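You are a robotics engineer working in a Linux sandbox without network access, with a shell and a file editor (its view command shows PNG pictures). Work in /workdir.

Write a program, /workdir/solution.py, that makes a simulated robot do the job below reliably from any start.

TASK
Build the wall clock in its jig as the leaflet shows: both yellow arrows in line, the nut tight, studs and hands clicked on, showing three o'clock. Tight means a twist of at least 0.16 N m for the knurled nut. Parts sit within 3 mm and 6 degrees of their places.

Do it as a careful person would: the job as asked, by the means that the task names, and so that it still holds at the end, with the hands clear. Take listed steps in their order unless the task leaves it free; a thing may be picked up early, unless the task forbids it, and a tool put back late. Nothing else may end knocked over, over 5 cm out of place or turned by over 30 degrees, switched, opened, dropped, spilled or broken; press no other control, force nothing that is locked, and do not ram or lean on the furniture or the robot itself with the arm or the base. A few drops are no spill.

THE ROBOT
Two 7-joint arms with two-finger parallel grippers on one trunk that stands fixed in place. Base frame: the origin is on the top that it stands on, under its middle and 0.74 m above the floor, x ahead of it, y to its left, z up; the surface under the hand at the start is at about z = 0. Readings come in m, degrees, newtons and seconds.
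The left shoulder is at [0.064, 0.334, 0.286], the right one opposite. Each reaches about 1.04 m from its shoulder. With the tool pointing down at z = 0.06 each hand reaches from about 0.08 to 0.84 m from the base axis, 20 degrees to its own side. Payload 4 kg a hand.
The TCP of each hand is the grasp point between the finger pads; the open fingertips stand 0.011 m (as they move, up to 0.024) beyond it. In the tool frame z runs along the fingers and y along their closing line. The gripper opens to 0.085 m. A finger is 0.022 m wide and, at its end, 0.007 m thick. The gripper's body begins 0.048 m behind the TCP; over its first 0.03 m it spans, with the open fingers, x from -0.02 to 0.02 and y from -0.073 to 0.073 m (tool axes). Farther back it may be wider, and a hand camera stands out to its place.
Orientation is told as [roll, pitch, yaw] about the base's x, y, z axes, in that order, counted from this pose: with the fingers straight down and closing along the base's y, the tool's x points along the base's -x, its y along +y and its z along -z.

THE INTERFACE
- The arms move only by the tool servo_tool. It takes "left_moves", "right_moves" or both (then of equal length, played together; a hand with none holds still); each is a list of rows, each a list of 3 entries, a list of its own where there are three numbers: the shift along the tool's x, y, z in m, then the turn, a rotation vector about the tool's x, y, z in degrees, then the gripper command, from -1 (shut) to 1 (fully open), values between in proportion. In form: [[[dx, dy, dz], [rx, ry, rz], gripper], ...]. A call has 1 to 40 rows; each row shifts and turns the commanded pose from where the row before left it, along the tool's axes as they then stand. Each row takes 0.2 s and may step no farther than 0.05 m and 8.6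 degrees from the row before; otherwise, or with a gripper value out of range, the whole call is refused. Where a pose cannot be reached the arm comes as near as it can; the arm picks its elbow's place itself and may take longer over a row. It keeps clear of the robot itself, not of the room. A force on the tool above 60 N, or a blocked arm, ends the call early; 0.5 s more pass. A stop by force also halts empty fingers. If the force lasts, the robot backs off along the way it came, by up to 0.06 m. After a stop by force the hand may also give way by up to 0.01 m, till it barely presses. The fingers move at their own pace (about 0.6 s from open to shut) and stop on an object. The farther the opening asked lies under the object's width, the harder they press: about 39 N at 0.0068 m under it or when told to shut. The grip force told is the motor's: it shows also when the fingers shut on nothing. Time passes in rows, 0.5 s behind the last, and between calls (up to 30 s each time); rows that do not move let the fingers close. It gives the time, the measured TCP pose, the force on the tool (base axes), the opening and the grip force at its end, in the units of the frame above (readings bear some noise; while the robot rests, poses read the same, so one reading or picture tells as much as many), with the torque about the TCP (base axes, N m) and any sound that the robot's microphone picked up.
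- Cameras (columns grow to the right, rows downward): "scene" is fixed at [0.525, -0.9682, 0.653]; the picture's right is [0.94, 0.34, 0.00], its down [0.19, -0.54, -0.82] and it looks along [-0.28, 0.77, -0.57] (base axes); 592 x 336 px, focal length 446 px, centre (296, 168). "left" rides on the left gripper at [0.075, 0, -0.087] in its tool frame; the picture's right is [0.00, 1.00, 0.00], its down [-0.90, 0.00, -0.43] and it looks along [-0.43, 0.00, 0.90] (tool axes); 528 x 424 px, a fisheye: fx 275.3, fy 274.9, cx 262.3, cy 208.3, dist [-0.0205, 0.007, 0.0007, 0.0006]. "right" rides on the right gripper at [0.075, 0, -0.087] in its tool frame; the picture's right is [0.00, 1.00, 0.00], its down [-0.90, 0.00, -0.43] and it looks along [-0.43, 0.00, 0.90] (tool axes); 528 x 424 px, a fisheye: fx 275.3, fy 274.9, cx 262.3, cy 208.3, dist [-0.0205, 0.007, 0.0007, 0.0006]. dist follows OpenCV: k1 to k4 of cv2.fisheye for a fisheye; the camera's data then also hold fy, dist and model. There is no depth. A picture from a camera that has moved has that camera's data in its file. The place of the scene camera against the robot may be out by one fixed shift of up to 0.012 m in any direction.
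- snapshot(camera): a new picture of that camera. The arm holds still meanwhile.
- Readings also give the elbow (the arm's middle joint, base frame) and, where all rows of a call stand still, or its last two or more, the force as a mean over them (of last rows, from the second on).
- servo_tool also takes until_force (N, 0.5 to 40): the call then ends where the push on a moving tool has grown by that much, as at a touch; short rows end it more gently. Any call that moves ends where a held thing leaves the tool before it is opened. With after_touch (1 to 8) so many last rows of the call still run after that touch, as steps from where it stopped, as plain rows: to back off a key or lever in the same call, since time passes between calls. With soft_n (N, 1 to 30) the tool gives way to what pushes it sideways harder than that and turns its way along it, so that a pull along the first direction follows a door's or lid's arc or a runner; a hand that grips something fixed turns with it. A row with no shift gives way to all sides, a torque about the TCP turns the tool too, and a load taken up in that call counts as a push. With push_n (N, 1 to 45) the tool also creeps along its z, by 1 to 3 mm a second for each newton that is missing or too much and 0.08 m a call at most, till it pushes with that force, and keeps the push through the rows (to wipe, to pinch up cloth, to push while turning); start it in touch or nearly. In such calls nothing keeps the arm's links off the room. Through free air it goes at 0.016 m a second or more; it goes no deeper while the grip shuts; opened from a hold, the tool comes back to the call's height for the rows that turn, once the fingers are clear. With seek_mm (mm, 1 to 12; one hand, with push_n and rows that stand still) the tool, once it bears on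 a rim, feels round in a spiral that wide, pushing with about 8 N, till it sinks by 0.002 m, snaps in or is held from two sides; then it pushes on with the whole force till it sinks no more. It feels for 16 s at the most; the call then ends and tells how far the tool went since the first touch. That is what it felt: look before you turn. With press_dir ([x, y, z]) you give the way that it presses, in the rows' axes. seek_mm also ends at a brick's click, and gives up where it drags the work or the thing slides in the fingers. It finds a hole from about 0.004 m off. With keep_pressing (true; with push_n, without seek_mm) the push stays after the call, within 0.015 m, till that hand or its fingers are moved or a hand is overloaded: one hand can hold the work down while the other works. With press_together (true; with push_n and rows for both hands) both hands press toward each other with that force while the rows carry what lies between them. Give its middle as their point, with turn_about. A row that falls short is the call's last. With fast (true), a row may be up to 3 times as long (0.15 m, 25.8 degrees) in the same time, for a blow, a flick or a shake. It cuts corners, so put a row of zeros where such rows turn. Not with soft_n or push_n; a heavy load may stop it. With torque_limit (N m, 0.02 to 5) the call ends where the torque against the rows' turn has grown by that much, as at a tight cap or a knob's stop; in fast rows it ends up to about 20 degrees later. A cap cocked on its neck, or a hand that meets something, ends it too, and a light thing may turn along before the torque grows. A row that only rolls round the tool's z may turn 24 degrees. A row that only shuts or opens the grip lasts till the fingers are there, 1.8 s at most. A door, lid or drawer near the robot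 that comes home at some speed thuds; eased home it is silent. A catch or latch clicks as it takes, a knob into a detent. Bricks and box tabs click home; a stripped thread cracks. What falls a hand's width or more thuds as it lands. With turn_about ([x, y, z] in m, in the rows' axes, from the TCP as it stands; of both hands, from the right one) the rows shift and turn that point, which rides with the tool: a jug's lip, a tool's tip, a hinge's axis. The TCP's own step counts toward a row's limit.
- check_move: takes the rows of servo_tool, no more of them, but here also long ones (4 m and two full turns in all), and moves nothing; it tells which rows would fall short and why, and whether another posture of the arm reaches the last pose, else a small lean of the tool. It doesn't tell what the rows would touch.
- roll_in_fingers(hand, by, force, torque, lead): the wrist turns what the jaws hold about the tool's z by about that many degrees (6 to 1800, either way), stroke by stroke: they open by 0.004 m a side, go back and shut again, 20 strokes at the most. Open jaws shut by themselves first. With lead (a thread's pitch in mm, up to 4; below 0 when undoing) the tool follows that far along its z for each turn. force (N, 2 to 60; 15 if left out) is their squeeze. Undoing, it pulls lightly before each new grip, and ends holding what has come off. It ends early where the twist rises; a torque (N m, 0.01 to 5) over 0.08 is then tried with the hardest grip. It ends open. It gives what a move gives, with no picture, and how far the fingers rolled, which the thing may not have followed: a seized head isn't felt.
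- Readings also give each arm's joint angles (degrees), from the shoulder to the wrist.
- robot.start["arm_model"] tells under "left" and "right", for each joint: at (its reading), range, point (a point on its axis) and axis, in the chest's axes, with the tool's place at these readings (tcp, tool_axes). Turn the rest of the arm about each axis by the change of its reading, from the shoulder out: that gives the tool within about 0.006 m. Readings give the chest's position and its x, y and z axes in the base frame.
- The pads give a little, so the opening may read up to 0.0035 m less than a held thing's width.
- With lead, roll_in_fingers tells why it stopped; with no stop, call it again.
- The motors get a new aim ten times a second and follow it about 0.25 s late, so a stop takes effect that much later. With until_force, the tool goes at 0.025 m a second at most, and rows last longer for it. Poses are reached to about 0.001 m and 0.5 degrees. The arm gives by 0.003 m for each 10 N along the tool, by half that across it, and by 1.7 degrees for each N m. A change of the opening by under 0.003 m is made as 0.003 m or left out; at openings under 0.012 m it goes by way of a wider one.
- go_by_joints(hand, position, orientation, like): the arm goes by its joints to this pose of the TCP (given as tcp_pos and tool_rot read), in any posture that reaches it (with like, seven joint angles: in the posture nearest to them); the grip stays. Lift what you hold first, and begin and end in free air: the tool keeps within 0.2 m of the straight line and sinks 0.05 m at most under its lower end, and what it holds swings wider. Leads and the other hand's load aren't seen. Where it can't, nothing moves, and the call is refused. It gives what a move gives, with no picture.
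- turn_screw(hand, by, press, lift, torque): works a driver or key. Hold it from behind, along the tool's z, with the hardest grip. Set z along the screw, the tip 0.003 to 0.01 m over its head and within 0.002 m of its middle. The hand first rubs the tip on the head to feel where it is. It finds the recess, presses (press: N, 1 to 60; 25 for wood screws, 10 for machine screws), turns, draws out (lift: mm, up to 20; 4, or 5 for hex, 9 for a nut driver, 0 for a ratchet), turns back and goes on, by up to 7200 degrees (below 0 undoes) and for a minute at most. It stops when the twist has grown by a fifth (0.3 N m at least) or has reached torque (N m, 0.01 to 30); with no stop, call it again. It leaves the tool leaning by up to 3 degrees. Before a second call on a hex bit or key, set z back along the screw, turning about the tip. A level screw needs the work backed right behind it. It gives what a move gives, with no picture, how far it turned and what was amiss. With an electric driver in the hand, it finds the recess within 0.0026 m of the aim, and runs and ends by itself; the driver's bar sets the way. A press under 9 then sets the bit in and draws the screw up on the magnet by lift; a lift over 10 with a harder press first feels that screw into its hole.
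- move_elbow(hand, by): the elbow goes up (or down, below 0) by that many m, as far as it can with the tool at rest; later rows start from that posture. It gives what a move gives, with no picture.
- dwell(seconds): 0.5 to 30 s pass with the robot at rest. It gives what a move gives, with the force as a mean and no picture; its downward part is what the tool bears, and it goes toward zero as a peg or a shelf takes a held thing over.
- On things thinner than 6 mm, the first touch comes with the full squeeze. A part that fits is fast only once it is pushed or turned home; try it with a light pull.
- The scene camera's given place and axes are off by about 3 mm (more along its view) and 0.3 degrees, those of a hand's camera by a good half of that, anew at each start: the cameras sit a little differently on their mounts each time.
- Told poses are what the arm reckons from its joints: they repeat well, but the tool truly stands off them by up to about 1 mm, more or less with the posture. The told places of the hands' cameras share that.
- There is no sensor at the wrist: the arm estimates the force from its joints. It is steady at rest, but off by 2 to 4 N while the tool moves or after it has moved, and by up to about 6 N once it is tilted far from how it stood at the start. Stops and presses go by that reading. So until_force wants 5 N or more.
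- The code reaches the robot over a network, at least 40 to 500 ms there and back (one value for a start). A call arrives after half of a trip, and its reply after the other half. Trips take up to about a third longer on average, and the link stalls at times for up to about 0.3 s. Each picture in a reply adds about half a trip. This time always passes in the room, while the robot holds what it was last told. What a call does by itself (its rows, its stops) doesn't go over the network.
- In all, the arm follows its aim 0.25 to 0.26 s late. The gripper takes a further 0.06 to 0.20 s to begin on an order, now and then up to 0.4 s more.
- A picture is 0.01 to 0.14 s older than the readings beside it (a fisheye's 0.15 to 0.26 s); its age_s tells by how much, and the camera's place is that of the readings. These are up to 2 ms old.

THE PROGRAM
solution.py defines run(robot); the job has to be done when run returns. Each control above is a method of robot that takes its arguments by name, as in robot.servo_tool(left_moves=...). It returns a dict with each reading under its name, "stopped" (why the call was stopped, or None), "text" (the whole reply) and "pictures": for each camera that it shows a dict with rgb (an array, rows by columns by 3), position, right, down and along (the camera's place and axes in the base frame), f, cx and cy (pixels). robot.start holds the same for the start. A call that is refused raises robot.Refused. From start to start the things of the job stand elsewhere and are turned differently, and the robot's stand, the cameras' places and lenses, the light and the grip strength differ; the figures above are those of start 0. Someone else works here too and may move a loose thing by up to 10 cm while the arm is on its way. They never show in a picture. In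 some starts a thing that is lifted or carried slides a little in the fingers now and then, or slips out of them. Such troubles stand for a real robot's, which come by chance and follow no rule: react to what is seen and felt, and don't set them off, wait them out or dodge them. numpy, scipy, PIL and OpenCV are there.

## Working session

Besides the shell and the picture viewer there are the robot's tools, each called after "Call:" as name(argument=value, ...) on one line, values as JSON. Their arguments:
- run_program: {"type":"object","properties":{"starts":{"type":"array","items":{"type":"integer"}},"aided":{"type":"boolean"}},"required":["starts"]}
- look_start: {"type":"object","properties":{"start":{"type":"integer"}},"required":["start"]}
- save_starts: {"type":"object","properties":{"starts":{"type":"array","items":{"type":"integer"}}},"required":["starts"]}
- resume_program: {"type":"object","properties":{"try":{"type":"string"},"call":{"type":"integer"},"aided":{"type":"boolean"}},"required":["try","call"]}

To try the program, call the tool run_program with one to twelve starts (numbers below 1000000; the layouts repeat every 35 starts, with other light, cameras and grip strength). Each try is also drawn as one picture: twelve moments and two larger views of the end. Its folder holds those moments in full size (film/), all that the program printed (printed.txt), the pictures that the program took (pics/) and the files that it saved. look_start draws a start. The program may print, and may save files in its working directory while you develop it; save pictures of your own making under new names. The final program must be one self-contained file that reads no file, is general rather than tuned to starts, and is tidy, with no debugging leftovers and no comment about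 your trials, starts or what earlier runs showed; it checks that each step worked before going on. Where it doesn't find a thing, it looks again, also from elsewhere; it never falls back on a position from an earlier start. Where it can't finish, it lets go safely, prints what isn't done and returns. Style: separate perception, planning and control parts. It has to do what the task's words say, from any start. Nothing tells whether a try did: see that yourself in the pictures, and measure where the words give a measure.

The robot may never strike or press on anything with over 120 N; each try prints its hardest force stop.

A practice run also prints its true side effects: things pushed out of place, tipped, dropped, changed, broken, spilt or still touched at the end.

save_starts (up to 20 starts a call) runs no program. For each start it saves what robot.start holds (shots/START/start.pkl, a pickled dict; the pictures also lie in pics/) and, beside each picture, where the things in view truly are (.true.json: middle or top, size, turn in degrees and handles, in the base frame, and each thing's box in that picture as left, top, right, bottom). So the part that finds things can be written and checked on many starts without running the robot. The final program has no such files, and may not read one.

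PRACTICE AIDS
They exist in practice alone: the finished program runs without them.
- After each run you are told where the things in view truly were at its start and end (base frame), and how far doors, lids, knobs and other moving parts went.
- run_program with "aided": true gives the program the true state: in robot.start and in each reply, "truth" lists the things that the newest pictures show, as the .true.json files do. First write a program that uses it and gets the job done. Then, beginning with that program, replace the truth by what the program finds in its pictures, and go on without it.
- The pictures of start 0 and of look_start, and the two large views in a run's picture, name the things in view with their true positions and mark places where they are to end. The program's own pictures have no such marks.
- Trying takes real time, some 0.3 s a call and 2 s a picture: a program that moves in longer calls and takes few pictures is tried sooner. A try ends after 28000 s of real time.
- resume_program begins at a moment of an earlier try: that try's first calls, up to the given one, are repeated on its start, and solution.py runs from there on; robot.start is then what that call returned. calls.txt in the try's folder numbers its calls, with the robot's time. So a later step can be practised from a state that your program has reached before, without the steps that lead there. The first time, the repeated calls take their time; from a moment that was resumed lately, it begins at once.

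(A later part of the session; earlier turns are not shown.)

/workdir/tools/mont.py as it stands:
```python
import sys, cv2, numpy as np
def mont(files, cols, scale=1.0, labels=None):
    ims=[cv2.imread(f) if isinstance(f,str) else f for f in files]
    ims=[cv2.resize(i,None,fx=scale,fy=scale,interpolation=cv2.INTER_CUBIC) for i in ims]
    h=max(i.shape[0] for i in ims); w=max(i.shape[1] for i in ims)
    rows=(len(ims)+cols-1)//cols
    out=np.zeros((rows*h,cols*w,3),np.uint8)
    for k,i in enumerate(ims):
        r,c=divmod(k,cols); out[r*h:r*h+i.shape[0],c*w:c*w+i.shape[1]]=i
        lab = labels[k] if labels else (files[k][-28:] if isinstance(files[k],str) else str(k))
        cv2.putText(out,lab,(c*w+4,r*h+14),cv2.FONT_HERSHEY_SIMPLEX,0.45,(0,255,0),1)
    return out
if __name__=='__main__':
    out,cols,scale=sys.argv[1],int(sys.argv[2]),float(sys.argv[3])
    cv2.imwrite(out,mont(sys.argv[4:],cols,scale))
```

```bash
cd /workdir && cat src/70_control* src/80_crew* src/30_camera*
```

```text
# ======================================================================================
# Control
# ======================================================================================

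class Setback(Exception):
    """A step didn't work out and may be tried again; weight is how many tries that counts for."""

    weight = 1


class NotFound(Setback):
    """A part wasn't seen in a search of the whole bench."""

    weight = 6


class NoWay(Setback):
    """No free route was found; nothing has moved."""


class Refusal(Setback):
    """The robot refused a call; nothing has moved."""


class Rig:
    """The link to the robot, with its newest readings."""

    def __init__(self, robot):
        self.robot, self.readings = robot, dict(robot.start)

    def call(self, control, **arguments):
        try:
            reply = getattr(self.robot, control)(**arguments)
        except self.robot.Refused as refusal:
            raise Refusal(f"{control} was refused: {refusal}") from None
        self.readings.update(reply)
        return reply


class Arm:
    """One arm with its gripper and camera. Its aim is the commanded pose, to which rows are added."""

    MAX_ROWS = 40
    TOUCH = 6.0

    def __init__(self, rig, hand):
        self.rig, self.hand = rig, hand
        self.chain = Chain(rig.readings, hand)
        self.grip = FULL_OPENING
        self.load = None
        picture = View(rig.readings["pictures"][hand])
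        self.mount = self.pose.inverse() @ picture.camera
        self.aim = self.pose

    def _reading(self, name):
        return np.array(self.rig.readings[f"{self.hand}_{name}"], float)

    @property
    def pose(self):
        angles = Rotation.from_euler("xyz", self._reading("tool_rot"), degrees=True)
        return Pose(self._reading("tcp_pos"), angles.as_matrix() @ DOWN)

    @property
    def joints(self):
        return self._reading("joint angles")

    @property
    def opening(self):
        return float(self._reading("width"))

    @property
    def is_laden(self):
        return self._reading("gripper_force") > 1.0 and self.opening > 1 * MM

    def holds(self, grip, anyhow=False):
        """Whether the fingers press on something as wide as they should in a grip, or, if anyhow, on a narrower side."""
        least = 4 * MM if anyhow else grip.width - grip.play - 2.2 * MM
        return self.is_laden and least < self.opening < grip.width + 2.2 * MM

    def look(self):
        """A picture, taken once the arm has come to rest."""
        self.rig.call("dwell", seconds=0.5)
        picture = self.rig.call("snapshot", camera=self.hand)["pictures"][self.hand]
        return View(picture, self.pose @ self.mount, self.pose, self.opening)

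    def still(self, count=1):
        return [[[0.0] * 3, [0.0] * 3, float(np.clip(2 * self.grip / FULL_OPENING - 1, -1, 1))]] * count

    def rows(self, start, goal, count):
        """Rows for a straight move in so many equal steps."""
        swing = turn_vector(start.R.T @ goal.R) / count
        return [[(start.toward(goal, i / count).R.T @ (goal.p - start.p) / count).tolist(), swing.tolist(),
                 self.still()[0][2]] for i in range(count)]

    def note_aim(self, aim=None):
        """Notes the commanded pose after a move, drawn toward the measured one; that stands in if it's unknown."""
        known = aim is not None and aim.gap(self.pose)[0] < 2.5 * MM and aim.gap(self.pose)[1] < 1.5
        self.aim = aim.toward(self.pose, 0.25) if known else self.pose

    def play(self, rows, **options):
        """Sends rows; tells why the arm was stopped, if it was."""
        for first in range(0, len(rows), self.MAX_ROWS):
            moves = {f"{self.hand}_moves": rows[first:first + self.MAX_ROWS]}
            stopped = self.rig.call("servo_tool", **moves, **options)["stopped"]
            if stopped:
                return stopped
        return None

    def move(self, goals, step, **options):
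        """Moves straight through poses; tells why the arm was stopped, if it was."""
        rows, start, here = [], self.aim, self.aim
        for goal in goals:
            distance, angle = here.gap(goal)
            if distance > 0.05 * MM or angle > 0.05:
                rows += self.still(1 if rows else 0) + self.rows(here, goal, int(max(distance / step, angle / 8.0)) + 1)
                start, here = here, goal
        stopped = self.play(rows, **options)
        way = here.p - start.p
        self.note_aim(start.toward(here, (self.pose.p - start.p) @ way / (way @ way + 1e-12)) if stopped else here)
        if options and not stopped:
            self.aim = here
        return stopped

    def glide(self, *goals, step=0.035):
        """Moves straight through free air."""
        stopped = self.move(goals, step)
        if stopped:
            raise Setback(f"the {self.hand} arm didn't get through: {stopped}")
        if self.pose.gap(goals[-1])[0] > 5 * MM:
            self.chain.shun((self.chain.follow(self.joints, goals[-1:]) or [self.joints])[-1], self.joints)
            raise Setback(f"the {self.hand} arm fell short")

    def feel(self, goal, force=TOUCH, step=0.003):
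        """Moves slowly toward a goal; tells whether the tool met something on the way."""
        return self.move([goal], step, until_force=force) is not None

    def seek(self, force, radius):
        """Pushes down and feels round for a hole."""
        self.play(self.still(2), push_n=force, seek_mm=radius, press_dir=(self.pose.R.T @ -Z).tolist())
        self.note_aim()

    def roll(self, angle, torque, lead):
        """Turns what is between the fingers; tells whether the twist rose to the torque."""
        reply = self.rig.call("roll_in_fingers", hand=self.hand, by=angle, force=15, torque=torque, lead=lead)
        self.grip = self.opening
        self.note_aim()
        return "twist" in (reply["stopped"] or "")

    def swing(self, joints, halvings=2):
        """Goes to a posture by the joints, in shorter legs if the robot refuses a long one."""
        goal = self.chain.forward(joints)[0]
        angles = Rotation.from_matrix(goal.R @ DOWN).as_euler("xyz", degrees=True)
        try:
            stopped = self.rig.call("go_by_joints", hand=self.hand, position=goal.p.tolist(),
                                    orientation=angles.tolist(), like=joints.tolist())["stopped"]
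        except Refusal:
            if not halvings:
                self.chain.shun(joints, self.joints)
                raise
            self.swing((self.joints + joints) / 2, halvings - 1)
            return self.swing(joints, halvings - 1)
        self.note_aim(goal)
        if stopped:
            raise Setback(f"the {self.hand} arm didn't get through: {stopped}")

    def follow(self, legs):
        """Goes along a route of poses and postures."""
        for straight, group in itertools.groupby(legs, lambda leg: isinstance(leg, Pose)):
            if not straight:
                for joints in group:
                    self.swing(joints)
                continue
            goals = list(group)
            if any(self.pose.gap(goal)[0] > 2.5 * MM or self.pose.gap(goal)[1] > 1.5 for goal in goals):
                self.glide(*goals)

    def set_grip(self, opening):
        self.grip = opening
        self.play(self.still())


# ======================================================================================
# Control: two arms in one scene
# ======================================================================================

SWINGS = np.array([0, 45, -45, 90, -90, 135, -135, 180])


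class Crew:
    """Both arms: one works while the other is parked."""

    def __init__(self, rig, scene):
        self.rig, self.scene = rig, scene
        self.left, self.right = Arm(rig, "left"), Arm(rig, "right")
        self.active = min((self.left, self.right), key=lambda arm: abs(arm.pose.p[1]))
        self.parked = set()

    def other(self, arm):
        return self.left if arm is self.right else self.right

    def arms(self):
        return [self.active, self.other(self.active)]

    def mover(self, arm, other_joints=None, but=None):
        """An arm among all obstacles, the other arm included."""
        other = self.other(arm)
        other_joints = other.joints if other_joints is None else other_joints
        probes = hand_probes(arm.opening, 0.3)
        if arm.load is not None:
            probes = np.vstack([probes, arm.load.pose.apply(arm.load.kind.shape.vertices())])
        return Mover(arm.chain, self.scene.bodies(but) + other.chain.bodies(other_joints), probes)

    def parking(self, arm):
        """A posture high up that takes an arm out of the other's way."""
        if arm in self.parked or self.scene.jig is None:
            return arm.joints
        mover = Mover(arm.chain, self.scene.room, hand_probes(FULL_OPENING, 10))
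        postures = [arm.chain.tucked(base, arm.joints[6]) for base in (0, 20, 40)]
        return next(filter(mover.fits, postures), postures[-1])

    def planner(self, arm, **options):
        """An arm as it can move once the other is parked."""
        return self.mover(arm, self.parking(self.other(arm)), **options)

    def _travel(self, arm, posture, onward=(), exact=False):
        legs = self.mover(arm).route(arm.joints, posture, onward, exact)
        if legs is None:
            raise NoWay(f"there is no free way for the {arm.hand} arm")
        self.parked.discard(arm)
        arm.follow(legs)

    def park(self, arm):
        if arm not in self.parked and self.scene.jig is not None:
            self._travel(arm, self.parking(arm), exact=True)
            self.parked.add(arm)

    def go(self, arm, posture, onward=(), alone=True):
        """Takes an arm to a posture's pose, ready to go on through further poses."""
        if alone:
            self.park(self.other(arm))
        self.active = arm
        self._travel(arm, posture, onward)

    def toll(self, arm):
        """What it costs to change over to an arm."""
        return 0.0 if arm is self.active else 0.6

    def effort(self, arm, posture):
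        return arm.chain.effort(arm.joints, posture) + self.toll(arm)

    def easiest(self, moves, arms=None, clearance=0.008, enough=5):
        """Of the first moves (lists of poses) that an arm can make: the easiest, as arm, posture and move."""
        options = []
        for arm in arms or self.arms():
            mover = self.planner(arm)
            free = (move for move in moves(arm) if mover.hand_passes(move, clearance))
            posed = ((mover.posture_for(move[0], move[1:]), move) for move in free)
            possible = ((self.effort(arm, posture), arm, posture, move) for posture, move in posed
                        if posture is not None)
            options += itertools.islice(possible, enough)
            if options and min(option[0] for option in options) < 0.9:
                break
        if not options:
            raise Setback("no arm gets there")
        return min(options, key=lambda option: option[0])[1:]

    def look_at(self, target, distances, baseline=0.0, arms=None, spin=0.0):
        """One picture of a place, or two from points a baseline apart."""
        screens = self.scene.screens()

        def in_sight(tool):
            eye = tool.apply(MOUNT.p)
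            return not any(shape.hides(pose.local(eye), pose.local([target + Z * 0.004]))[0]
                           for shape, pose in screens if shape.distance(pose.local(target + Z * 0.004)) > 0)

        def moves(arm):
            for lean, distance, swing in itertools.product((0, 20, -15, 35, -60), distances, SWINGS):
                tool = viewpoint(target, distance, tool_down(arm.pose.yaw + spin + swing, lean))
                stops = [tool.shifted(side * tool.R[:, 1] * baseline / 2) for side in ((-1, 1) if baseline else (0,))]
                if all(stop.p[0] > REARMOST and in_sight(stop) for stop in stops):
                    yield sorted(stops, key=lambda stop: np.linalg.norm(stop.p - arm.pose.p))

        arm, posture, stops = self.easiest(moves, arms, clearance=0.012)
        self.go(arm, posture, stops[1:])
        views = [self.look(arm)]
        for stop in stops[1:]:
            arm.glide(stop)
            views.append(self.look(arm))
        return views

    def look(self, arm):
        """A picture from where an arm stands, in which both arms count as screens."""
        view = arm.look()
        view.screens += [link for each in self.arms() for link in each.chain.bodies(each.joints, 50)[:2]]
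        return view

    def calibrate(self, arm):
        """Finds where the camera truly sits on the hand by turning it over the jig."""
        over = Pose(self.scene.jig.p + Z * 0.135, tool_down(heading(self.scene.jig.p - arm.chain.shoulder)))
        mover = self.planner(arm)
        spins = np.array([110.0, 0.0, -110.0]) * (1 if arm.joints[6] > 0 else -1)
        for posture in arm.chain.postures(over):
            postures = [np.r_[posture[:6], spin] for spin in spins]
            if all(map(mover.fits, postures)):
                break
        else:
            raise Setback(f"the {arm.hand} hand doesn't fit over the jig")
        self.park(self.other(arm))
        self.active = arm
        self._travel(arm, postures[0], exact=True)
        views = [arm.look()]
        for posture in postures[1:]:
            arm.swing(posture)
            views.append(arm.look())
        fits = [fit_mount(views, arm.mount, JIG, self.scene.jig.shifted(direction(angle) * 4 * MM)) for angle in (0, 120, 240)]
        mount, jig = max(fits, key=lambda fit: fit[1].score)
        if jig.score < 0.45:
            raise Setback(f"the jig doesn't show clearly to the {arm.hand} camera")
        arm.mount = mount
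        return jig.pose


# ======================================================================================
# Perception: cameras and outline fitting
# ======================================================================================

class View:
    """One picture with the camera that took it (camera axes: right, down, along)."""

    def __init__(self, picture, camera=None, tool=None, opening=None):
        axes = np.array([picture["right"], picture["down"], picture["along"]], float)
        self.camera = camera or Pose(picture["position"], orthonormal(axes.T))
        self.tool, self.opening = tool, opening
        self.focal = np.array([picture["f"], picture.get("fy", picture["f"])], float)
        self.centre = np.array([picture["cx"], picture["cy"]], float) - 0.5
        self.fisheye = np.array(picture["dist"], float) if picture.get("model") == "fisheye" else None
        self.rgb = cv2.GaussianBlur(np.asarray(picture["rgb"], np.float32) / 255.0, (0, 0), 0.6)
        self.size = np.array(self.rgb.shape[1::-1])
        self.screens = [] if tool is None else [(hand_outline(opening), tool)]

    def _stretch(self, angle):
        return 1.0 + np.polyval(np.r_[self.fisheye[::-1], 0.0], angle * angle)

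    def project(self, points):
        q = self.camera.local(points)
        if self.fisheye is None:
            return q[..., :2] / np.maximum(q[..., 2:], 1e-6) * self.focal + self.centre
        off_axis = np.hypot(q[..., 0], q[..., 1]) + 1e-12
        angle = np.arctan2(off_axis, q[..., 2])
        return q[..., :2] * (angle * self._stretch(angle) / off_axis)[..., None] * self.focal + self.centre

    def ray(self, pixels):
        m = (np.asarray(pixels, float) - self.centre) / self.focal
        if self.fisheye is None:
            return unit(np.concatenate([m, np.ones_like(m[..., :1])], -1)) @ self.camera.R.T
        angle = bent = np.hypot(m[..., 0], m[..., 1]) + 1e-12
        for _ in range(4):
            angle = bent / self._stretch(angle)
        q = np.concatenate([m * (np.sin(angle) / bent)[..., None], np.cos(angle)[..., None]], -1)
        return q @ self.camera.R.T

    def at_height(self, pixels, height):
        ray = self.ray(pixels)
        return self.camera.p + ray * ((height - self.camera.p[2]) / np.minimum(ray[..., 2], -1e-3))[..., None]

    def pixel_size(self, point):
        """Metres that one pixel covers at a point."""
        return float(np.linalg.norm(point - self.camera.p) / self.focal[0])

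    def frames(self, pixels, border=4):
        inside = ((pixels > border) & (pixels < self.size - 1 - border)).all(-1)
        if self.fisheye is not None:
            inside &= np.linalg.norm((pixels - self.centre) / self.focal, axis=-1) < FISHEYE_FIELD
        return inside

    def shows(self, points, screens=()):
        """Which points lie in the picture and behind neither the own hand nor a screen."""
        seen = self.frames(self.project(points))
        for shape, pose in [*self.screens, *screens]:
            seen &= ~shape.hides(pose.local(self.camera.p), pose.local(points))
        return seen

    def sample(self, pixels, image=None):
        spots = np.asarray(pixels, np.float32)
        image = self.rgb if image is None else image
        flat = spots.reshape(-1, 2)
        grid = np.resize(flat, ((len(flat) + 999) // 1000, 1000, 2))
        values = cv2.remap(image, grid, None, cv2.INTER_LINEAR, borderMode=cv2.BORDER_REPLICATE)
        return values.reshape(-1, *image.shape[2:])[:len(flat)].reshape(spots.shape[:-1] + image.shape[2:])


class Edges:
    """A shape's outline at a pose, matched against the colour steps of one picture."""

    def __init__(self, view, shape, pose, reach, screens=(), tint=None):
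        points, tangents = shape.outline(pose, view.camera.p)
        seen = view.shows(points, screens) if len(points) else np.zeros(0, bool)
        self.view, self.points, tangents = view, points[seen], tangents[seen]
        if not seen.any():
            self.offsets = self.strength = np.zeros(0)
            self.gradient = np.zeros((0, 3))
            return
        self.pixels = view.project(self.points)
        motion = np.stack([view.project(self.points + axis * 1e-5) - self.pixels for axis in (X, Y, Z)], -1) / 1e-5
        along = unit(np.einsum("ijk,ik->ij", motion, tangents))
        self.normals = along[:, ::-1] * [-1.0, 1.0]
        self.gradient = np.einsum("ijk,ij->ik", motion, self.normals)
        self._search(along, reach, tint)

    def _search(self, along, reach, tint):
        steps = np.arange(-reach - 1.5, reach + 1.51, 0.5)
        spots = self.pixels[:, None] + steps[:, None] * self.normals[:, None]
        profile = sum(self.view.sample(spots + side * along[:, None]) for side in (-0.7, 0.7)) / 2
        mean = profile.mean(1, keepdims=True)
        step = (profile[:, :-4] - profile[:, 4:]) / (np.linalg.norm(mean, axis=-1, keepdims=True) + 0.12)
        shade = (step * unit(mean)).sum(-1)
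        hue = np.linalg.norm(step - shade[..., None] * unit(mean), axis=-1)
        strength = np.hypot(shade, 3.0 * hue)
        if tint is not None:
            tinge = tint(np.log(profile + 0.05))
            strength *= np.clip((tinge[:, :-4] - tinge[:, 4:]) / (0.15 * strength + 1e-6), 0.0, 1.0)
        before, here, after = strength[:, :-2], strength[:, 1:-1], strength[:, 2:]
        places = steps[3:-3]
        level = np.linalg.norm(profile[:, 1:-5] + profile[:, 5:-1], axis=-1) / 2 + 0.12
        merit = here / level * np.exp(-(places / reach) ** 2) * ((here >= before) & (here > after))
        pick = np.arange(len(merit)), merit.argmax(1)
        bend = np.minimum(before[pick] - 2 * here[pick] + after[pick], -1e-9)
        self.offsets = places[pick[1]] + 0.25 * np.clip((before[pick] - after[pick]) / bend, -1, 1)
        self.strength = here[pick] * (merit[pick] > 0)

    def weights(self, tolerance):
        return np.minimum(self.strength / CLEAR_EDGE, 1.0) ** 2 / (1.0 + (self.offsets / tolerance) ** 2) ** 2

    def rows(self, centre):
        """How the offsets change with a shift of the shape and a turn about the centre."""
        return np.c_[self.gradient, np.cross(self.points - centre, self.gradient)]

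    def agreement(self):
        """For each point, how well a clear edge lies on it (0 to 1)."""
        return np.minimum(self.strength / CLEAR_EDGE, 1.0) * np.exp(-0.5 * (self.offsets / 0.7) ** 2)


class Fit:
    """A fitted pose, the share of its outline that the pictures bear out, and the length seen (mm)."""

    def __init__(self, pose, score, length=0.0):
        self.pose, self.score, self.length = pose, score, length


def fit_outline(shape, guess, views, shift=(5, 5, 0.5), swing=(0.1, 0.1, 10), axes=None,
                reaches=(5, 3, 2, 1.5, 1.5), screens=(), tint=None):
    """Moves a shape from a guess until its outline lies on the pictures' edges.

    shift (mm) and swing (degrees) tell how far the guess may be off along and about the axes.
    """
    axes = np.eye(3) if axes is None else axes
    prior = np.zeros((6, 6))
    prior[:3, :3] = axes @ np.diag((np.array(shift, float) * MM) ** -2) @ axes.T
    prior[3:, 3:] = axes @ np.diag(np.radians(swing) ** -2) @ axes.T
    pose = guess
    for reach in reaches:
        drift = np.r_[pose.p - guess.p, np.radians(turn_vector(pose.R @ guess.R.T))]
        normal, pull = prior.copy(), -prior @ drift
        for view in views:
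            edges = Edges(view, shape, pose, reach, screens, tint)
            rows, weights = edges.rows(pose.p), edges.weights(0.6 * reach)
            normal += rows.T @ (rows * weights[:, None])
            pull += rows.T @ (weights * edges.offsets)
        pose = pose.nudged(np.linalg.solve(normal, pull))
    agreement = np.concatenate([Edges(view, shape, pose, 1.5, screens, tint).agreement() for view in views])
    return Fit(pose, float(agreement.mean()) if len(agreement) else 0.0, len(agreement) * shape.spacing)


def fit_mount(views, mount, shape, pose):
    """The camera's true place on the hand and a fixture's fit, from pictures of it at several turns of the wrist."""
    spread = np.r_[[2 * MM] * 3, np.radians([0.2] * 3), 0.02, 0.02, 0.01 * MM, 1e-5, 1e-5, 0.1]
    drift = np.zeros(12)

    def sightings(reach):
        for view in views:
            view.camera = view.tool @ mount
            yield view, Edges(view, shape, pose, reach)

    for reach in np.repeat([16, 12, 9, 6, 4, 3, 2, 1.5], 2):
        normal = np.diag(spread ** -2)
        pull = -normal @ drift
        for view, edges in sightings(reach):
            rows = np.c_[-edges.rows(view.camera.p) @ np.kron(np.eye(2), view.tool.R), edges.rows(pose.p)]
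            weights = edges.weights(0.6 * reach) * 0.3
            normal += rows.T @ (rows * weights[:, None])
            pull += rows.T @ (weights * edges.offsets)
        move = np.linalg.solve(normal, pull)
        drift += move
        mount, pose = mount.nudged(move[:6]), pose.nudged(move[6:])
    return mount, Fit(pose, float(np.concatenate([edges.agreement() for _, edges in sightings(1.5)]).mean()))
```

```bash
cd /workdir && grep -v '^ ' runs/035_start189/log.txt | tail -75 | cut -c1-190; cat tools/dev.py | head -120
```

```text
> confirm v1224 True white stud@[-139.5  -71.5    6. ] tilt 90 yaw -125.1 tr 0.55 cpu 0.2
== stud at 8 t=2498 call 1235
> stock ['v1238', 'v1241'] at [-141.1  -73.4    8.4]: ['whit 1.00'] white stud@[-141.3  -73.6    6.6] tilt 0 yaw -156.5 tr 0.54 cpu 1.7
> move white stud@[-141.3  -73.6    6.6] tilt 0 yaw -156.5 tr 0.54 -> stud at 8 left cost 1.9 slant 0 spare 6.0 w 11.8
> confirm v1247 True white stud@[-141.5  -73.6    6.6] tilt 0 yaw -154.9 tr 0.54 cpu 0.2
> load v1254 white stud score 0.21 shift [0.3 0.  0. ] turn [ 0.  -2.   0.1]
> refit v1254 True disc@[ 0.1  0.6 52.1] tilt 0 yaw 0.5 tr 1.00 cpu 0.2
== stud at 10 t=2548 call 1258
> move white stud@[-29.  135.6   5.9] tilt 90 yaw -140.8 tr 0.38 -> rest None left cost 1.3 slant 90 spare 6.0 w 15.5
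> confirm v1262 True white stud@[-29.4 136.    5.9] tilt 90 yaw -140.8 tr 0.38 cpu 0.2
== stud at 10 t=2579 call 1272
> stock ['v1275', 'v1278'] at [-155.3  -27.9    5.8]: ['whit 1.00'] white stud@[-153.5  -27.9    6. ] tilt 90 yaw -131.0 tr 0.44 cpu 1.4
> move white stud@[-153.5  -27.9    6. ] tilt 90 yaw -131.0 tr 0.44 -> rest None left cost 0.9 slant 90 spare 6.0 w 11.8
> confirm v1282 True white stud@[-152.4  -28.     6. ] tilt 90 yaw -125.5 tr 0.44 cpu 0.2
!! Setback: the left arm didn't get through: stopped in row 5 (left hand): the held thing left the tool; the commanded pose is now the measured one. (call 1287)
== stud at 10 t=2608 call 1289
> stock ['v1292', 'v1295'] at [-184.4  -55.9    5. ]: ['whit 1.00'] white stud@[-182.8  -18.5    6. ] tilt 90 yaw 114.9 tr 0.53 cpu 1.9
> move white stud@[-182.8  -18.5    6. ] tilt 90 yaw 114.9 tr 0.53 -> rest 0 left cost 9.6 slant 32 spare 1.5 w 11.8
> confirm v1300 True white stud@[-183.2  -18.4    6. ] tilt 90 yaw 113.3 tr 0.53 cpu 0.2
== stud at 10 t=2663 call 1313
> stock ['v1316', 'v1319'] at [-183.7  -17.5    9.1]: ['whit 1.00'] white stud@[-184.1  -17.3    6.5] tilt 0 yaw -132.1 tr 0.55 cpu 1.8
> move white stud@[-184.1  -17.3    6.5] tilt 0 yaw -132.1 tr 0.55 -> stud at 10 left cost 1.0 slant 0 spare 6.0 w 11.8
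> confirm v1323 True white stud@[-184.2  -17.6    6.5] tilt 0 yaw -131.2 tr 0.55 cpu 0.2
> load v1330 white stud score 0.25 shift [-0.2  0.   0.1] turn [-0.  -2.5 -0. ]
> refit v1330 True disc@[ 0.5  0.3 52.1] tilt 0 yaw 0.3 tr 1.00 cpu 0.3
== stud at 11 t=2696 call 1334
> move white stud@[140.8 -71.8   6.1] tilt 90 yaw 92.5 tr 0.36 -> rest None left cost 1.0 slant 102 spare 6.0 w 11.8
> confirm v1338 True white stud@[140.7 -71.3   6.1] tilt 90 yaw 94.7 tr 0.36 cpu 0.2
== stud at 11 t=2729 call 1348
> stock ['v1351', 'v1354'] at [-155.3   28.5    5.3]: ['whit 1.00'] white stud@[-154.3   27.4    5.9] tilt 90 yaw 133.1 tr 0.61 cpu 1.5
> move white stud@[-154.3   27.4    5.9] tilt 90 yaw 133.1 tr 0.61 -> rest 0 left cost 6.4 slant 45 spare 6.0 w 11.8
> confirm v1358 True white stud@[-153.9   27.3    6. ] tilt 90 yaw 132.0 tr 0.61 cpu 0.2
== stud at 11 t=2782 call 1373
> stock ['v1376', 'v1379'] at [-155.7   28.1    7.7]: ['whit 1.00'] white stud@[-156.3   27.9    6.5] tilt 0 yaw -129.0 tr 0.30 cpu 2.2
> move white stud@[-156.3   27.9    6.5] tilt 0 yaw -129.0 tr 0.30 -> stud at 11 left cost 1.1 slant 0 spare 6.0 w 11.8
> confirm v1383 True white stud@[-156.    28.     6.5] tilt 0 yaw -130.3 tr 0.30 cpu 0.2
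> load v1390 white stud score 0.12 shift [-0.6  0.2  0.1] turn [ 0.  -2.1  0.1]
> refit v1390 True disc@[ 0.1 -0.1 52.1] tilt 0 yaw 0.8 tr 1.00 cpu 0.2
== hour hand t=2816 call 1394
> move hour hand@[ -51.  -184.7   18.1] tilt 0 yaw -102.5 tr 0.71 -> hour hand left cost 1.2 slant 0 spare 6.0 w 14.0
> confirm v1398 True hour hand@[ -51.9 -183.9   18.1] tilt 0 yaw -102.5 tr 0.71 cpu 0.2
> load v1406 hour hand score 0.59 shift [-0.4 -0.1  0. ] turn [ 0.  -0.1 -0.9]
> refit v1406 True disc@[-0.3  0.4 52.1] tilt 0 yaw -0.4 tr 1.00 cpu 0.3
> refit v1413 True disc@[-0.5 -0.2 52.1] tilt 0 yaw -0.8 tr 1.00 cpu 0.3
> hand v1413 hour hand score 0.67 yaw -4.0 cpu 0.9
> refit v1417 True disc@[-0.3  0.1 52.1] tilt 0 yaw -0.8 tr 1.00 cpu 0.3
> refit v1427 True disc@[-0.4  0.2 52.1] tilt 0 yaw -1.7 tr 1.00 cpu 0.3
> hand v1427 hour hand score 0.69 yaw -3.9 cpu 0.9
> refit v1431 True disc@[-0.2  0.2 52.1] tilt 0 yaw -1.7 tr 1.00 cpu 0.3
> refit v1441 True disc@[-0.2  0.  52.1] tilt 0 yaw -1.6 tr 1.00 cpu 0.4
> hand v1441 hour hand score 0.69 yaw -4.0 cpu 0.9
> refit v1445 True disc@[-0.2  0.  52.1] tilt 0 yaw -1.6 tr 1.00 cpu 0.4
> refit v1455 True disc@[ 0.1  0.2 52.1] tilt 0 yaw -2.1 tr 1.00 cpu 0.3
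> hand v1455 hour hand score 0.71 yaw -3.9 cpu 0.9
> refit v1459 True disc@[ 0.1  0.4 52.1] tilt 0 yaw -2.2 tr 1.00 cpu 0.3
> refit v1469 True disc@[ 0.2  0.2 52.1] tilt 0 yaw -1.9 tr 1.00 cpu 0.4
> hand v1469 hour hand score 0.70 yaw -3.6 cpu 0.9
> refit v1473 True disc@[ 0.1  0.2 52.1] tilt 0 yaw -1.9 tr 1.00 cpu 0.3
== minute hand t=2925 call 1481
> move minute hand@[ -17.7 -174.5   11.4] tilt 28 yaw -89.6 tr 0.67 -> minute hand left cost 1.5 slant 0 spare 6.0 w 14.0
> confirm v1485 True minute hand@[ -18.  -174.1   11.4] tilt 28 yaw -91.5 tr 0.67 cpu 0.3
!! Setback: the fingers missed the minute hand. (call 1491)
== minute hand t=2941 call 1492
> stock ['v1495', 'v1498'] at [ -19.3 -199.1   27.4]: ['minu 0.67'] minute hand@[ -23.7 -172.4   21.4] tilt 90 yaw -86.7 tr 0.41 cpu 6.4
> move minute hand@[ -23.7 -172.4   21.4] tilt 90 yaw -86.7 tr 0.41 -> rest 55 right cost 4.7 slant 90 spare 6.0 w 7.0
> confirm v1504 True minute hand@[ -21.4 -172.    21.4] tilt 90 yaw -88.3 tr 0.41 cpu 0.3
== minute hand t=3002 call 1516
> stock ['v1519', 'v1522'] at [-156.1  -56.2   32.9]: ['minu 1.00']  cpu 2.8
> search minute hand missing 1 spared 0
> stock ['v1535', 'v1538'] at [   6.8 -147.    12.2]: ['minu 0.45']  cpu 4.8
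> stock ['v1541', 'v1544'] at [-23.8  83.8  71.9]: ['minu 0.29']  cpu 2.9
> stock ['v1547', 'v1550'] at [-30.2 -88.6  72. ]: ['minu 0.20']  cpu 2.7
> stock ['v1553', 'v1556'] at [-43.   73.8  71.9]: ['minu 0.19']  cpu 2.8
!! ABORT time
!! END 3100.8 cpu 538.817265605 MB 199
import glob, pickle, sys, json, time
for f in sorted(glob.glob('/workdir/src/[1-6]*.py')): exec(compile(open(f).read(),f,'exec'))
sys.path.insert(0,'/workdir/tools')
from mont import mont
np.set_printoptions(suppress=True,linewidth=160)
def load(run,name): return pickle.load(open(f'/workdir/runs/{run}/{name}.pkl','rb'))
def start(s): return pickle.load(open(f'/workdir/shots/{s}/start.pkl','rb'))
M0=Pose(MOUNT.p+np.array([-0.72,-0.41,-0.6])*MM, MOUNT.R@turn([0.27,-0.146,-0.04],0.31).T)
def oldview(run,name,mount=None):
    d=load(run,name); h=d['cam']
    T=Pose(d[h+'_tcp_pos'],Rotation.from_euler('xyz',d[h+'_tool_rot'],degrees=True).as_matrix()@DOWN)
    v=View(d['pic'],T@(mount or M0),T,d[h+'_width']); v.raw=d['pic']['rgb']; return v
def show(view,items=(),ctr=None,n=40,k=6,gamma=0.8,edges=True):
    """crop round 3D point ctr with outlines of (shape,pose)"""
    im=(getattr(view,'raw',None)/255. if hasattr(view,'raw') else view.rgb)[...,::-1]
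    im=(255*np.clip(im/max(0.4,np.percentile(im,99.5)),0,1)**gamma).astype(np.uint8)
    if ctr is None: x0=y0=0
    else:
        u=view.project(np.asarray(ctr,float)); x0,y0=int(np.clip(u[0],0,im.shape[1]))-n,int(np.clip(u[1],0,im.shape[0]))-n
        im=cv2.copyMakeBorder(im,n,n,n,n,0)[y0+n:y0+3*n,x0+n:x0+3*n]
    im=cv2.resize(im,None,fx=k,fy=k,interpolation=cv2.INTER_CUBIC)
    for it in items:
        e=Edges(view,it[0],it[1],1.5,tint=it[2] if len(it)>2 else None)
        if len(e.points)==0: continue
        for p,a in zip(e.pixels,e.agreement()):
            q=(p-(x0,y0)+0.5)*k-0.5
            cv2.circle(im,(int(round(q[0])),int(round(q[1]))),1 if k>=2 else 0,(0,255,0) if a>0.4 else (255,0,255),-1)
    return im
def tri(views,pix):
    A=np.zeros((3,3)); b=np.zeros(3)
    for v,u in zip(views,pix):
        d=v.ray(np.array(u,float)); M=np.eye(3)-np.outer(d,d); A+=M; b+=M@v.camera.p
    return np.linalg.solve(A,b)
def measure(make,x0,views,sig=None,reaches=(4,3,2,1.5,1.5,1.5),tint=None):
    """make(x)->list of (shape,pose); fits parameters x by edges (sample counts must not change for small steps)"""
    x=np.array(x0,float); sig=np.full(len(x),3.0) if sig is None else np.array(sig,float)
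    for reach in reaches:
        H=np.diag(sig**-2.0); g=-(x-x0)/sig**2; base=make(x); alt=[make(x+np.eye(len(x))[i]*1e-4) for i in range(len(x))]
        for j,(sh,po) in enumerate(base):
            W=po.apply(sh.points); dW=np.array([(a[j][1].apply(a[j][0].points)-W)/1e-4 if len(a[j][0].points)==len(W) else W*0 for a in alt])
            for v in views:
                e=Edges(v,sh,po,reach,[b for i,b in enumerate(base) if i!=j],tint)
                if not len(e.points): continue
                idx=np.argmin(((e.points[:,None]-W[None])**2).sum(-1),1)
                J=np.einsum('pnk,nk->np',dW[:,idx],e.gradient); w=e.weights(0.6*reach)
                H+=J.T@(J*w[:,None]); g+=J.T@(w*e.offsets)
        x+=np.linalg.solve(H,g)
    return x
def labview(run,name):
    d=load(run,name); v=View(d['pic'],Pose(*d['cam']),Pose(*d['tool']),d['opening']); v.raw=d['pic']['rgb']; return v
def recview(run,name):
    d=load(run,name); pic=dict(d['pic']); pic['rgb']=cv2.imdecode(pic.pop('png'),-1)
    v=View(pic,Pose(*d['cam']),Pose(*d['tool']),d['opening']); v.raw=pic['rgb']; v.truth=d['truth']; v.name=name; v.hand=d['hand']; return v
def state(run,call=None):
    fs=sorted(glob.glob(f'/workdir/runs/{run}/state*.pkl'))
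    if call is not None: fs=[f for f in fs if int(f[-8:-4])<=call] or fs[:1]
    d=pickle.load(open(fs[-1],'rb')); G=globals(); sc=Scene(); sc.furnish(Pose(*d['jig']),Pose(*d['leaflet']))
    sc.fixtures=[(G[n],Pose(*p)) for n,p in d['fixtures']]; sc.loose=[Part(G[n],Pose(*p),t,m) for n,p,t,m in d['loose']]; sc.built=[Part(G[n],Pose(*p)) for n,p in d['built']]
    sc.saved=d; return sc
def tr(view,name=''):
    t=view.truth or []; t=t.get('things',t) if isinstance(t,dict) else t
    return [x for x in t if name in x['name']]
def grid(ims,cols,path='/workdir/v/a.png'):
    h=max(i.shape[0] for i in ims); w=max(i.shape[1] for i in ims); rows=(len(ims)+cols-1)//cols; out=np.zeros((rows*h,cols*w,3),np.uint8)
    for n,i in enumerate(ims): out[n//cols*h:n//cols*h+i.shape[0],n%cols*w:n%cols*w+i.shape[1]]=i
    cv2.imwrite(path,out)
def label(im,t): cv2.putText(im,t,(4,14),0,0.45,(0,255,255),1); return im
TN={'clock movement':MOVEMENT_KIND,'rubber washer':RUBBER_KIND,'steel washer':STEEL_KIND,'knurled nut':NUT_KIND,'gold hour stud':GOLD_KIND,'white hour stud':WHITE_KIND,'hour hand':HOUR_KIND,'minute hand':MINUTE_KIND}
def stocks(run):
    import re; out=[]
    for l in open(f'/workdir/runs/{run}/log.txt'):
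        m=re.match(r"> stock (\[.*?\]) at \[(.*?)\]",l)
        if m: out.append((eval(m[1]),np.array(m[2].split(),float)*MM))
    return out
def crew_of(run,call):
    """a Crew standing as it did at the checkpoint before a call (for planning only)"""
    G=globals()
    if 'Crew' not in G:
        for f in sorted(glob.glob('/workdir/src/[7-9]*.py')): exec(compile(open(f).read(),f,'exec'),G)
    sc=state(run,call); st=dict(start(int(run.split('start')[1])%35))
    class R: start=st
    cr=Crew(Rig(R),sc)
    import re; qs=dict(zip('lr',sc.saved['joints']))
    for l in open(f'/workdir/runs/{run}/log.txt'):
        m=re.match(r'  #(\d+) ',l)
        if m and sc.saved['call']<int(m[1])<=call:
            for h,w,q in re.findall(r' ([lr]) n=\d+ .*?w=([\d.]+) .*?q=\[(.*?)\]',l): qs[h]=np.array(q.split(),float); cr.rig.readings[{'l':'left','r':'right'}[h]+'_width']=float(w)
    for a,q,m in zip((cr.left,cr.right),qs.values(),sc.saved['mounts']):
        T=a.chain.forward(q)[0]; a.mount=Pose(*m)
        cr.rig.readings.update({a.hand+'_joint angles':q,a.hand+'_tcp_pos':T.p,a.hand+'_tool_rot':Rotation.from_matrix(T.R@DOWN).as_euler('xyz',degrees=True)})
        if a.hand in sc.saved['parked']: cr.parked.add(a)
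        if a.hand==sc.saved['active']: cr.active=a
    return cr
def who(points,bodies,radius=0):
    names={id(v):k for k,v in globals().items() if isinstance(v,Shape)}
    return [names.get(id(b[0]),n) for n,b in enumerate(bodies) if touches(points,[b],radius)]
def why(cr,part,goal,spare=0.006,n=8):
    pl=GraspPlanner(cr); part.pose=tidy_pose(part.kind,part.pose); gs=sorted(pl._grasps(part,goal,spare),key=lambda g:g[0]); print(len(gs),'grasps')
    for arm in cr.arms():
        m=cr.planner(arm,but=part); res=collections.Counter()
        for c,g in gs:
            T=part.pose@g.tool; hit=set().union(*[who(p.apply(g.probes),m.bodies+[m.column]) for p in (T,backed(T,.02),backed(T,.045),T.raised(LIFT))])
            if hit: res['hand '+str(hit)]+=1; continue
            qs=list(arm.chain.postures(backed(T,STAND_OFF)))
            if not qs: res['no posture']+=1; continue
            q=m.posture_for(backed(T,STAND_OFF),[T,T.raised(LIFT)])
            if q is None: res['links '+str(who(arm.chain.limbs(qs[0])[1],m.bodies,m.LINK_RADIUS+.008))]+=1; continue
            res['ok' if any(pl.landings(m,goal,g,q)) else 'no landing']+=1
        print(arm.hand,res.most_common(n),'bodies',len(m.bodies))
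def escape(cr,arm,q=None):
    m=cr.mover(arm); q=arm.joints if q is None else q; T,l=arm.chain.limbs(q)
    print(arm.hand,np.round(q),'at',np.round(T.p*1000),'lean %.0f'%angle_between(T.axis,-Z),'links',who(l,m.bodies,m.LINK_RADIUS),who(l,m.bodies,m.LINK_RADIUS+.008),'hand',who(T.apply(m.probes),m.bodies+[m.column]),who(T.apply(m.probes),m.bodies+[m.column],0.008))
    for h in (0.02,0.05,0.1,0.2,0.3):
        t=arm.chain.follow(q,[T.raised(h)])
        if t is None: print('   up',h,'no follow'); break
        T2,l2=arm.chain.limbs(t[-1]); print('   up',h,who(l2,m.bodies,m.LINK_RADIUS),who(T2.apply(m.probes),m.bodies+[m.column],0.008))
```

```bash
cd /workdir && sed -n 1,210p src/20_models.py; sed -n 275,304p src/50_scene.py; sed -n 1,22p src/40_finding.py
```

```text
# ======================================================================================
# Models (sizes in mm; every shape has z up and x toward its arrow, hanger or tip)
# ======================================================================================

POCKET_FLOOR, DISC_LEVEL, SHAFT_TOP = 40.0, 52.0, 91.0
MOVEMENT_HEIGHT = 16.0
DISC_RADIUS, DISC_THICKNESS = 90.0, 14.0
HOUR_RING, ARROW_RING = 74.0, 55.0
PEG_RING = [80.1 * direction(angle)[:2] for angle in range(0, 360, 60)]
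HOUR_SPOTS = {hour: HOUR_RING * direction(-30.0 * hour) for hour in range(1, 13)}
RACK_SPOTS = [(x, y) for x in (-42, 0, 42) for y in (-63, -21, 21, 63)]
WASHER_PEGS = [(-40, 52), (-40, 0), (-40, -52)]
HAND_PEGS = [(3, 39), (45, 39)]
RAIL_SPOTS = np.array([(x, 2, 18) for x in (24, 14, 34, 4, 44)]) * MM

JIG = Shape([cylinder(90, (0, 5.2), sides=48), box((-51.5, 51.5), (-51.5, 51.5), (6, POCKET_FLOOR)),
             box((51, 124), (-19.7, 19.7), (0, 38.6)),
             *[box(x, y, (POCKET_FLOOR, 47)) for x, y in [
                 ((-34, -31), (-31, 31)), ((-31, 31), (-34, -31)), ((-31, 31), (31, 34)),
                 ((31, 34), (-31, -14)), ((31, 34), (14, 31))]],
             box((-11, 11), (89, 111), (0, 3)), box((-11, 11), (-111, -89), (0, 3)),
             cylinder(5, (3, 6), (0, 100), sides=12), cylinder(5, (3, 6), (0, -100), sides=12),
             *[cylinder(5.75, (6, 52), spot, sides=16) for spot in PEG_RING]],
            marks=[([(98.9, -13.8), (120.8, 0), (98.9, 13.8)], 39.3, 1),
                   ([(95.3, -18), (123.3, -18), (123.3, 18), (95.3, 18)], 39.1, 1)], spacing=3)
TRAY = Shape([box((-65, 65), (-75, 75), (0, 8)), box((-8, 58), (-2, 6), (8, 18)),
              *[cylinder(8, (8, 18), spot, sides=16) for spot in WASHER_PEGS],
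              *[cylinder(4, (18, 24), spot, sides=12) for spot in WASHER_PEGS],
              *[cylinder(5, (8, 18), spot, sides=12) for spot in HAND_PEGS],
              *[cylinder(radius, (18, 24), spot, sides=8) for radius, spot in zip((2.5, 1.2), HAND_PEGS)]], spacing=3)
RACK = Shape([box((-57, 57), (-78, 78), (0, 12))], holes=RACK_SPOTS, spacing=3)
PEDESTAL = Shape([cylinder(60, (0, 50))], spacing=10)
LEAFLET = Shape([box((0, 1), (-202.5, 202.5), (22, 312))], spacing=8)
LEAFLET_LEAN = 30.0

# Room that the arms keep out of: the table, the leaflet's stand, and all behind it or far beside it.
TABLE = Shape([box((-2000, 2000), (-2000, 2000), (-100, 0))], spacing=5000)
LEAFLET_STAND = Shape([box((-3, 200), (-210, 210), (18, 320))], spacing=5000)
BACK_WALL = Shape([box((222, 900), (-2000, 2000), (0, 2000))], spacing=5000)
SIDE_WALL = Shape([box((-2000, 2000), (745, 1500), (0, 2000))], spacing=5000)
UNSEEN = Shape([box((200, 2000), (-2000, 2000), (0, 300))], spacing=5000)

MOVEMENT = Shape([Prism([(27.8, -26.3), (27.8, 26.3), (26.3, 27.8), (-26.3, 27.8), (-27.8, 26.3), (-27.8, -26.3),
                         (-26.3, -27.8), (26.3, -27.8)], 1.2, 15.2), box((28, 46), (-10, 10), (3, 4.5)),
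                  cylinder(5, (MOVEMENT_HEIGHT, 35), sides=16), cylinder(3.1, (35, 43.5), sides=12),
                  cylinder(1.4, (43.5, 51), sides=8)])
SHAFT = Shape(MOVEMENT.solids[2:], spacing=0.7)
DISC = Shape([cylinder(DISC_RADIUS, (0, DISC_THICKNESS), sides=72)], holes=[spot[:2] for spot in HOUR_SPOTS.values()],
             spacing=1.3)
STUD_RING = Shape([cylinder(5.9 if hour % 3 else 8.7, (DISC_THICKNESS, DISC_THICKNESS + 8.8), spot[:2], sides=16)
                   for hour, spot in HOUR_SPOTS.items()])
HOLE_RING = Shape([cylinder(4.8, (-0.02, 0))], marks=[(circle(3.3, sides=16)[::-1], 0, 1)], spacing=0.7)
RUBBER_WASHER = Shape([cylinder(13, (0, 2))], marks=[(circle(5.5)[::-1], 2, 1)])
STEEL_WASHER = Shape([cylinder(11.4, (0, 1.6))], marks=[(circle(5.3)[::-1], 1.6, 1)])
NUT = Shape([cylinder(11.7, (0, 7))], marks=[(circle(4.8)[::-1], 7, 1)], creases=0.0)


def stud(radius, height, creases, tone=None):
    return Shape([cylinder(radius, (0, height), tone=tone), cylinder(2.9, (-5, 0), tone="one", sides=12),
                  cylinder(1.9, (-6.5, -5), tone="one", sides=8)], spacing=1, creases=creases)


def clock_hand(length, shoulder, half_width):
    blade = [(5, -3.1), (shoulder, -half_width), (length, 0), (shoulder, half_width), (5, 3.1)]
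    return Shape([cylinder(7, (0, 7), tone="one"), Prism(blade, 0, 1.5, "one")])


GOLD_STUD = stud(8.7, 8.5, 0.0)
WHITE_STUD = stud(5.9, 9.0, 0.4, "one")
HOUR_HAND = clock_hand(47, 33, 5.6)
MINUTE_HAND = clock_hand(66, 46, 4.1)


def ramp(value, nil, full):
    return np.clip((value - nil) / (full - nil), 0.0, 1.0)


def whiteness(colour):
    return colour.min(-1)


def redness(colour):
    return 0.4 * (colour[..., 0] - colour[..., 1])


def relative_chroma(colour):
    """How colourful each spot is beside its surroundings, whose light a grey thing throws back."""
    chroma = colour.max(-1) - colour.min(-1)
    return chroma / np.maximum(0.7, cv2.blur(chroma, (41, 41)))


def is_white(colour):
    return ramp(relative_chroma(colour), 0.85, 0.6)


def is_steel(colour):
    return ramp(relative_chroma(colour), 0.96, 0.82)


def is_brass(colour):
    return ramp(colour @ [-1.0, 2.0, -1.0], 0.25, 0.45) * ramp(colour @ [1.0, -1.0, 0.0], -0.2, 0.0)


def is_red(colour):
    return ramp(colour @ [1.0, -1.0, 0.0], 0.55, 0.85) * ramp(colour @ [0.0, 1.0, -1.0], -0.4, -0.1)


class Finish(typing.NamedTuple):
    """How a surface looks. In a picture (log of r, g, b), the tint rises toward it and the hue is 1 on it."""
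    tint: typing.Callable = None
    hue: typing.Callable = None


PLAIN, METAL, WHITE = Finish(), Finish(None, is_steel), Finish(whiteness, is_white)
BRASS, RED = Finish(None, is_brass), Finish(redness, is_red)


class Kind:
    """A sort of part; least_score is how well pictures must bear it out."""

    def __init__(self, name, shape, count, finish, least_score, spins=False, two_sided=False):
        self.name, self.shape, self.count, self.finish, self.least_score = name, shape, count, finish, least_score
        self.spins, self.two_sided = spins, two_sided
        self.middle = (shape.low + np.minimum(shape.high, [1.0, 1.0, MOVEMENT_HEIGHT * MM])) / 2
        self.radius = float(np.linalg.norm(shape.vertices() - self.middle, axis=1).max())
        self.feet = np.vstack([shape.points, shape.points * [0.6, 0.6, 1.0]])

    def is_steady(self, rotation):
        """Whether a part can lie like this without leaning on anything."""
        on_rim_and_pin = self.shape is GOLD_STUD and abs(angle_between(rotation[:, 2], Z) - 45) < 1
        return np.abs(rotation[2]).max() > 0.9999 or abs(rotation[2, 2]) < 0.01 or on_rim_and_pin

    def turned_over(self, pose):
        """The pose in which a round part fills much the same room with its faces swapped."""
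        return pose @ Pose(2 * self.middle, turn(X, 180))

    def turn_between(self, pose, other):
        """The angle between two poses, as far as it shows on such a part."""
        angle = angle_between(pose.axis, other.axis) if self.spins else pose.gap(other)[1]
        return min(angle, 180.0 - angle) if self.two_sided else angle


MOVEMENT_KIND = Kind("movement", MOVEMENT, 1, PLAIN, 0.38)
DISC_KIND = Kind("disc", DISC, 1, PLAIN, 0.55)
RUBBER_KIND = Kind("rubber washer", RUBBER_WASHER, 1, RED, 0.42, spins=True, two_sided=True)
STEEL_KIND = Kind("steel washer", STEEL_WASHER, 1, METAL, 0.41, spins=True, two_sided=True)
NUT_KIND = Kind("knurled nut", NUT, 1, BRASS, 0.33, spins=True, two_sided=True)
GOLD_KIND = Kind("gold stud", GOLD_STUD, 4, BRASS, 0.27, spins=True)
WHITE_KIND = Kind("white stud", WHITE_STUD, 8, WHITE, 0.28, spins=True)
HOUR_KIND = Kind("hour hand", HOUR_HAND, 1, WHITE, 0.44)
MINUTE_KIND = Kind("minute hand", MINUTE_HAND, 1, WHITE, 0.42)
STUD_KINDS, HAND_KINDS, WASHER_KINDS = [GOLD_KIND, WHITE_KIND], [MINUTE_KIND, HOUR_KIND], [RUBBER_KIND, STEEL_KIND]
SMALL_KINDS = [MOVEMENT_KIND, *HAND_KINDS, NUT_KIND, *WASHER_KINDS, *STUD_KINDS]

# The robot's hand, in its tool frame.
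DOWN = np.diag([-1.0, 1.0, -1.0])
FULL_OPENING = 0.085
PAD_HALF_WIDTH = 0.011
MOUNT = Pose([0.075, 0, -0.0873], orthonormal(np.array([[0, 1, 0], [-0.903, 0, -0.4297], [-0.4297, 0, 0.903]]).T))
FISHEYE_FIELD = 1.02
CLEAR_EDGE = 0.15


def fingertip(opening):
    """How far the fingertips stand beyond the TCP."""
    return float(np.interp(opening / MM, [0, 12, 20, 30, 45, 60, 72, 85], [23.8, 24.1, 24.0, 23.3, 21.5, 18.8, 15.4, 10.9])) * MM


def finger_solids(opening, inner=0.0, outer=0.0):
    """Pads, their backs and the knuckles, grown toward each other and sideways by so many mm."""
    gap, tip = opening / 2 / MM, fingertip(opening) / MM
    solids = []
    for side in (-1, 1):
        for half_width, near, far, z in [(11, -inner, 7.2, (tip - 38, tip)), (7, 0, 13.5, (tip - 38, tip - 6)),
                                         (13.5, 0, 22, (tip - 45, tip - 38)), (20, 0, 32, (tip - 62, tip - 45))]:
            across = sorted([side * (gap + near), side * (gap + far + outer)])
            solids.append(box((-half_width - outer, half_width + outer), across, z))
    return solids


def palm_solids(opening, margin=0.0):
    half_span = max(66.0, opening / 2 / MM + 32)
    blocks = [((-20, 20), (-half_span, half_span), (-100, fingertip(opening) / MM - 62)),
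              ((-32, 32), (-40, 40), (-100, -70)), ((-42, 42), (-43, 43), (-170, -100)),
              ((40, 102), (-22, 22), (-122, -80)), ((-62, -35), (-28, 28), (-122, -85)),
              ((40, 86), (-46, 46), (-168, -138))]
    return [box(*[(low - margin, high + margin) for low, high in block]) for block in blocks]


def hand_outline(opening):
    """What of the own hand hides things from its camera."""
    palm = box((-22, 22), (-75, 75), (-100, fingertip(opening) / MM - 62))
    return Shape([*finger_solids(opening, 0.8, 1.0), palm], spacing=50)


def upright(points, radius):
    """A round bar between two points (m), as a shape with its pose."""
    low, high = np.array(points, float)
    length = np.linalg.norm(high - low) / MM
    return Shape([cylinder(radius, (0, length), sides=12)], spacing=500), Pose(low, shortest_turn(Z, high - low))


# What stands on the table as part of the robot's trunk: the mast and the arms' feet.
TRUNK = [(Shape([cylinder(49, (0, 42), sides=16), cylinder(28, (42, 90), sides=8),
                 box((-122, 72), (-32, 32), (88, 127))], spacing=500), Pose()),
         upright([(0.02, 0, 0.11), (-0.1, 0, 0.6)], 24),
         *[(Shape([cylinder(49, (0, 32), sides=12), cylinder(56, (32, 200), sides=12)], spacing=500),
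            Pose([0.06, side, 0.0])) for side in (0.33, -0.33)]]
        if self.scene.built:
            top = self.scene.ground(self.scene.jig.apply([[0.04, 0.0, 0.075]]))[0]
            plans.append(Plan(view, self.scene.jig.p + Z * (top + 0.006), 0.1, self.scene.room[1:]))
        return plans

    def _match(self, view, kind):
        matches = [match for plan in self._redraw(view)
                   for match in plan.matches(kind.shape, kind.middle, usual_rests(kind), kind.finish, 6 + kind.count)]
        look = CloseLook([view], [])
        return [Fit(match.pose, (match.score + look.glimpse(kind, match.pose, view)) / 2) for match in matches]

    def best_sighting(self, kind, in_vain):
        """The most promising sighting of a kind that hasn't had a close look yet, as a part; nil trust if none.

        Spots that have been looked at in vain before count for less.
        """
        def weighed(match):
            visits = sum(apart(match.pose.apply(kind.middle), spot) < 0.015 for spot in in_vain)
            return Part(kind, match.pose, match.score * 0.8 ** (visits + 2 * self.scene.over_hole(match.pose.p)))

        known = [part for part in self.scene.loose + self.scene.built if part.kind in SMALL_KINDS]
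        self._matches.update({(view, kind): self._match(view, kind) for view in self.views
                              if (view, kind) not in self._matches})
        sightings = [(weighed(match), view) for view in self.views for match in self._matches[view, kind]]
        for part, view in sorted(sightings, key=lambda sighting: -sighting[0].trust):
            if (apart(part.middle, self.centre) < self.radius
                    and all(apart(part.middle, spot) > 0.02 for spot in self.checked[kind])
                    and not any(other.covers(part.middle, view.camera.p) for other in known)):
                return part
        return Part(kind, Pose(), 0.0)


# ======================================================================================
# Perception: finding things
# ======================================================================================

COMPASS = np.array([direction(angle) for angle in range(0, 360, 45)])


def edge_field(colour, finish, blur):
    """Edges beside a hue as complex numbers of size 0 to 1: up the tint, or with doubled angle for any step."""
    rise_y, rise_x = np.gradient(finish.tint(colour) if finish.tint else colour, axis=(0, 1))
    field = rise_x + 1j * rise_y
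    if not finish.tint:
        field = (field ** 2).sum(-1)
        field /= np.sqrt(np.abs(field)) + 1e-9
    size = np.abs(field).astype(np.float32)
    field /= np.sqrt(size ** 2 + (0.7 * cv2.dilate(size, np.ones((7, 7), np.uint8))) ** 2 + 0.04 ** 2) / 1.22
    if finish.hue:
        field *= cv2.dilate(cv2.blur(finish.hue(colour).astype(np.float32), (2, 2)), np.ones((5, 5), np.uint8))
    return cv2.GaussianBlur(np.dstack([field.real, field.imag]).astype(np.float32), (0, 0), blur)
```

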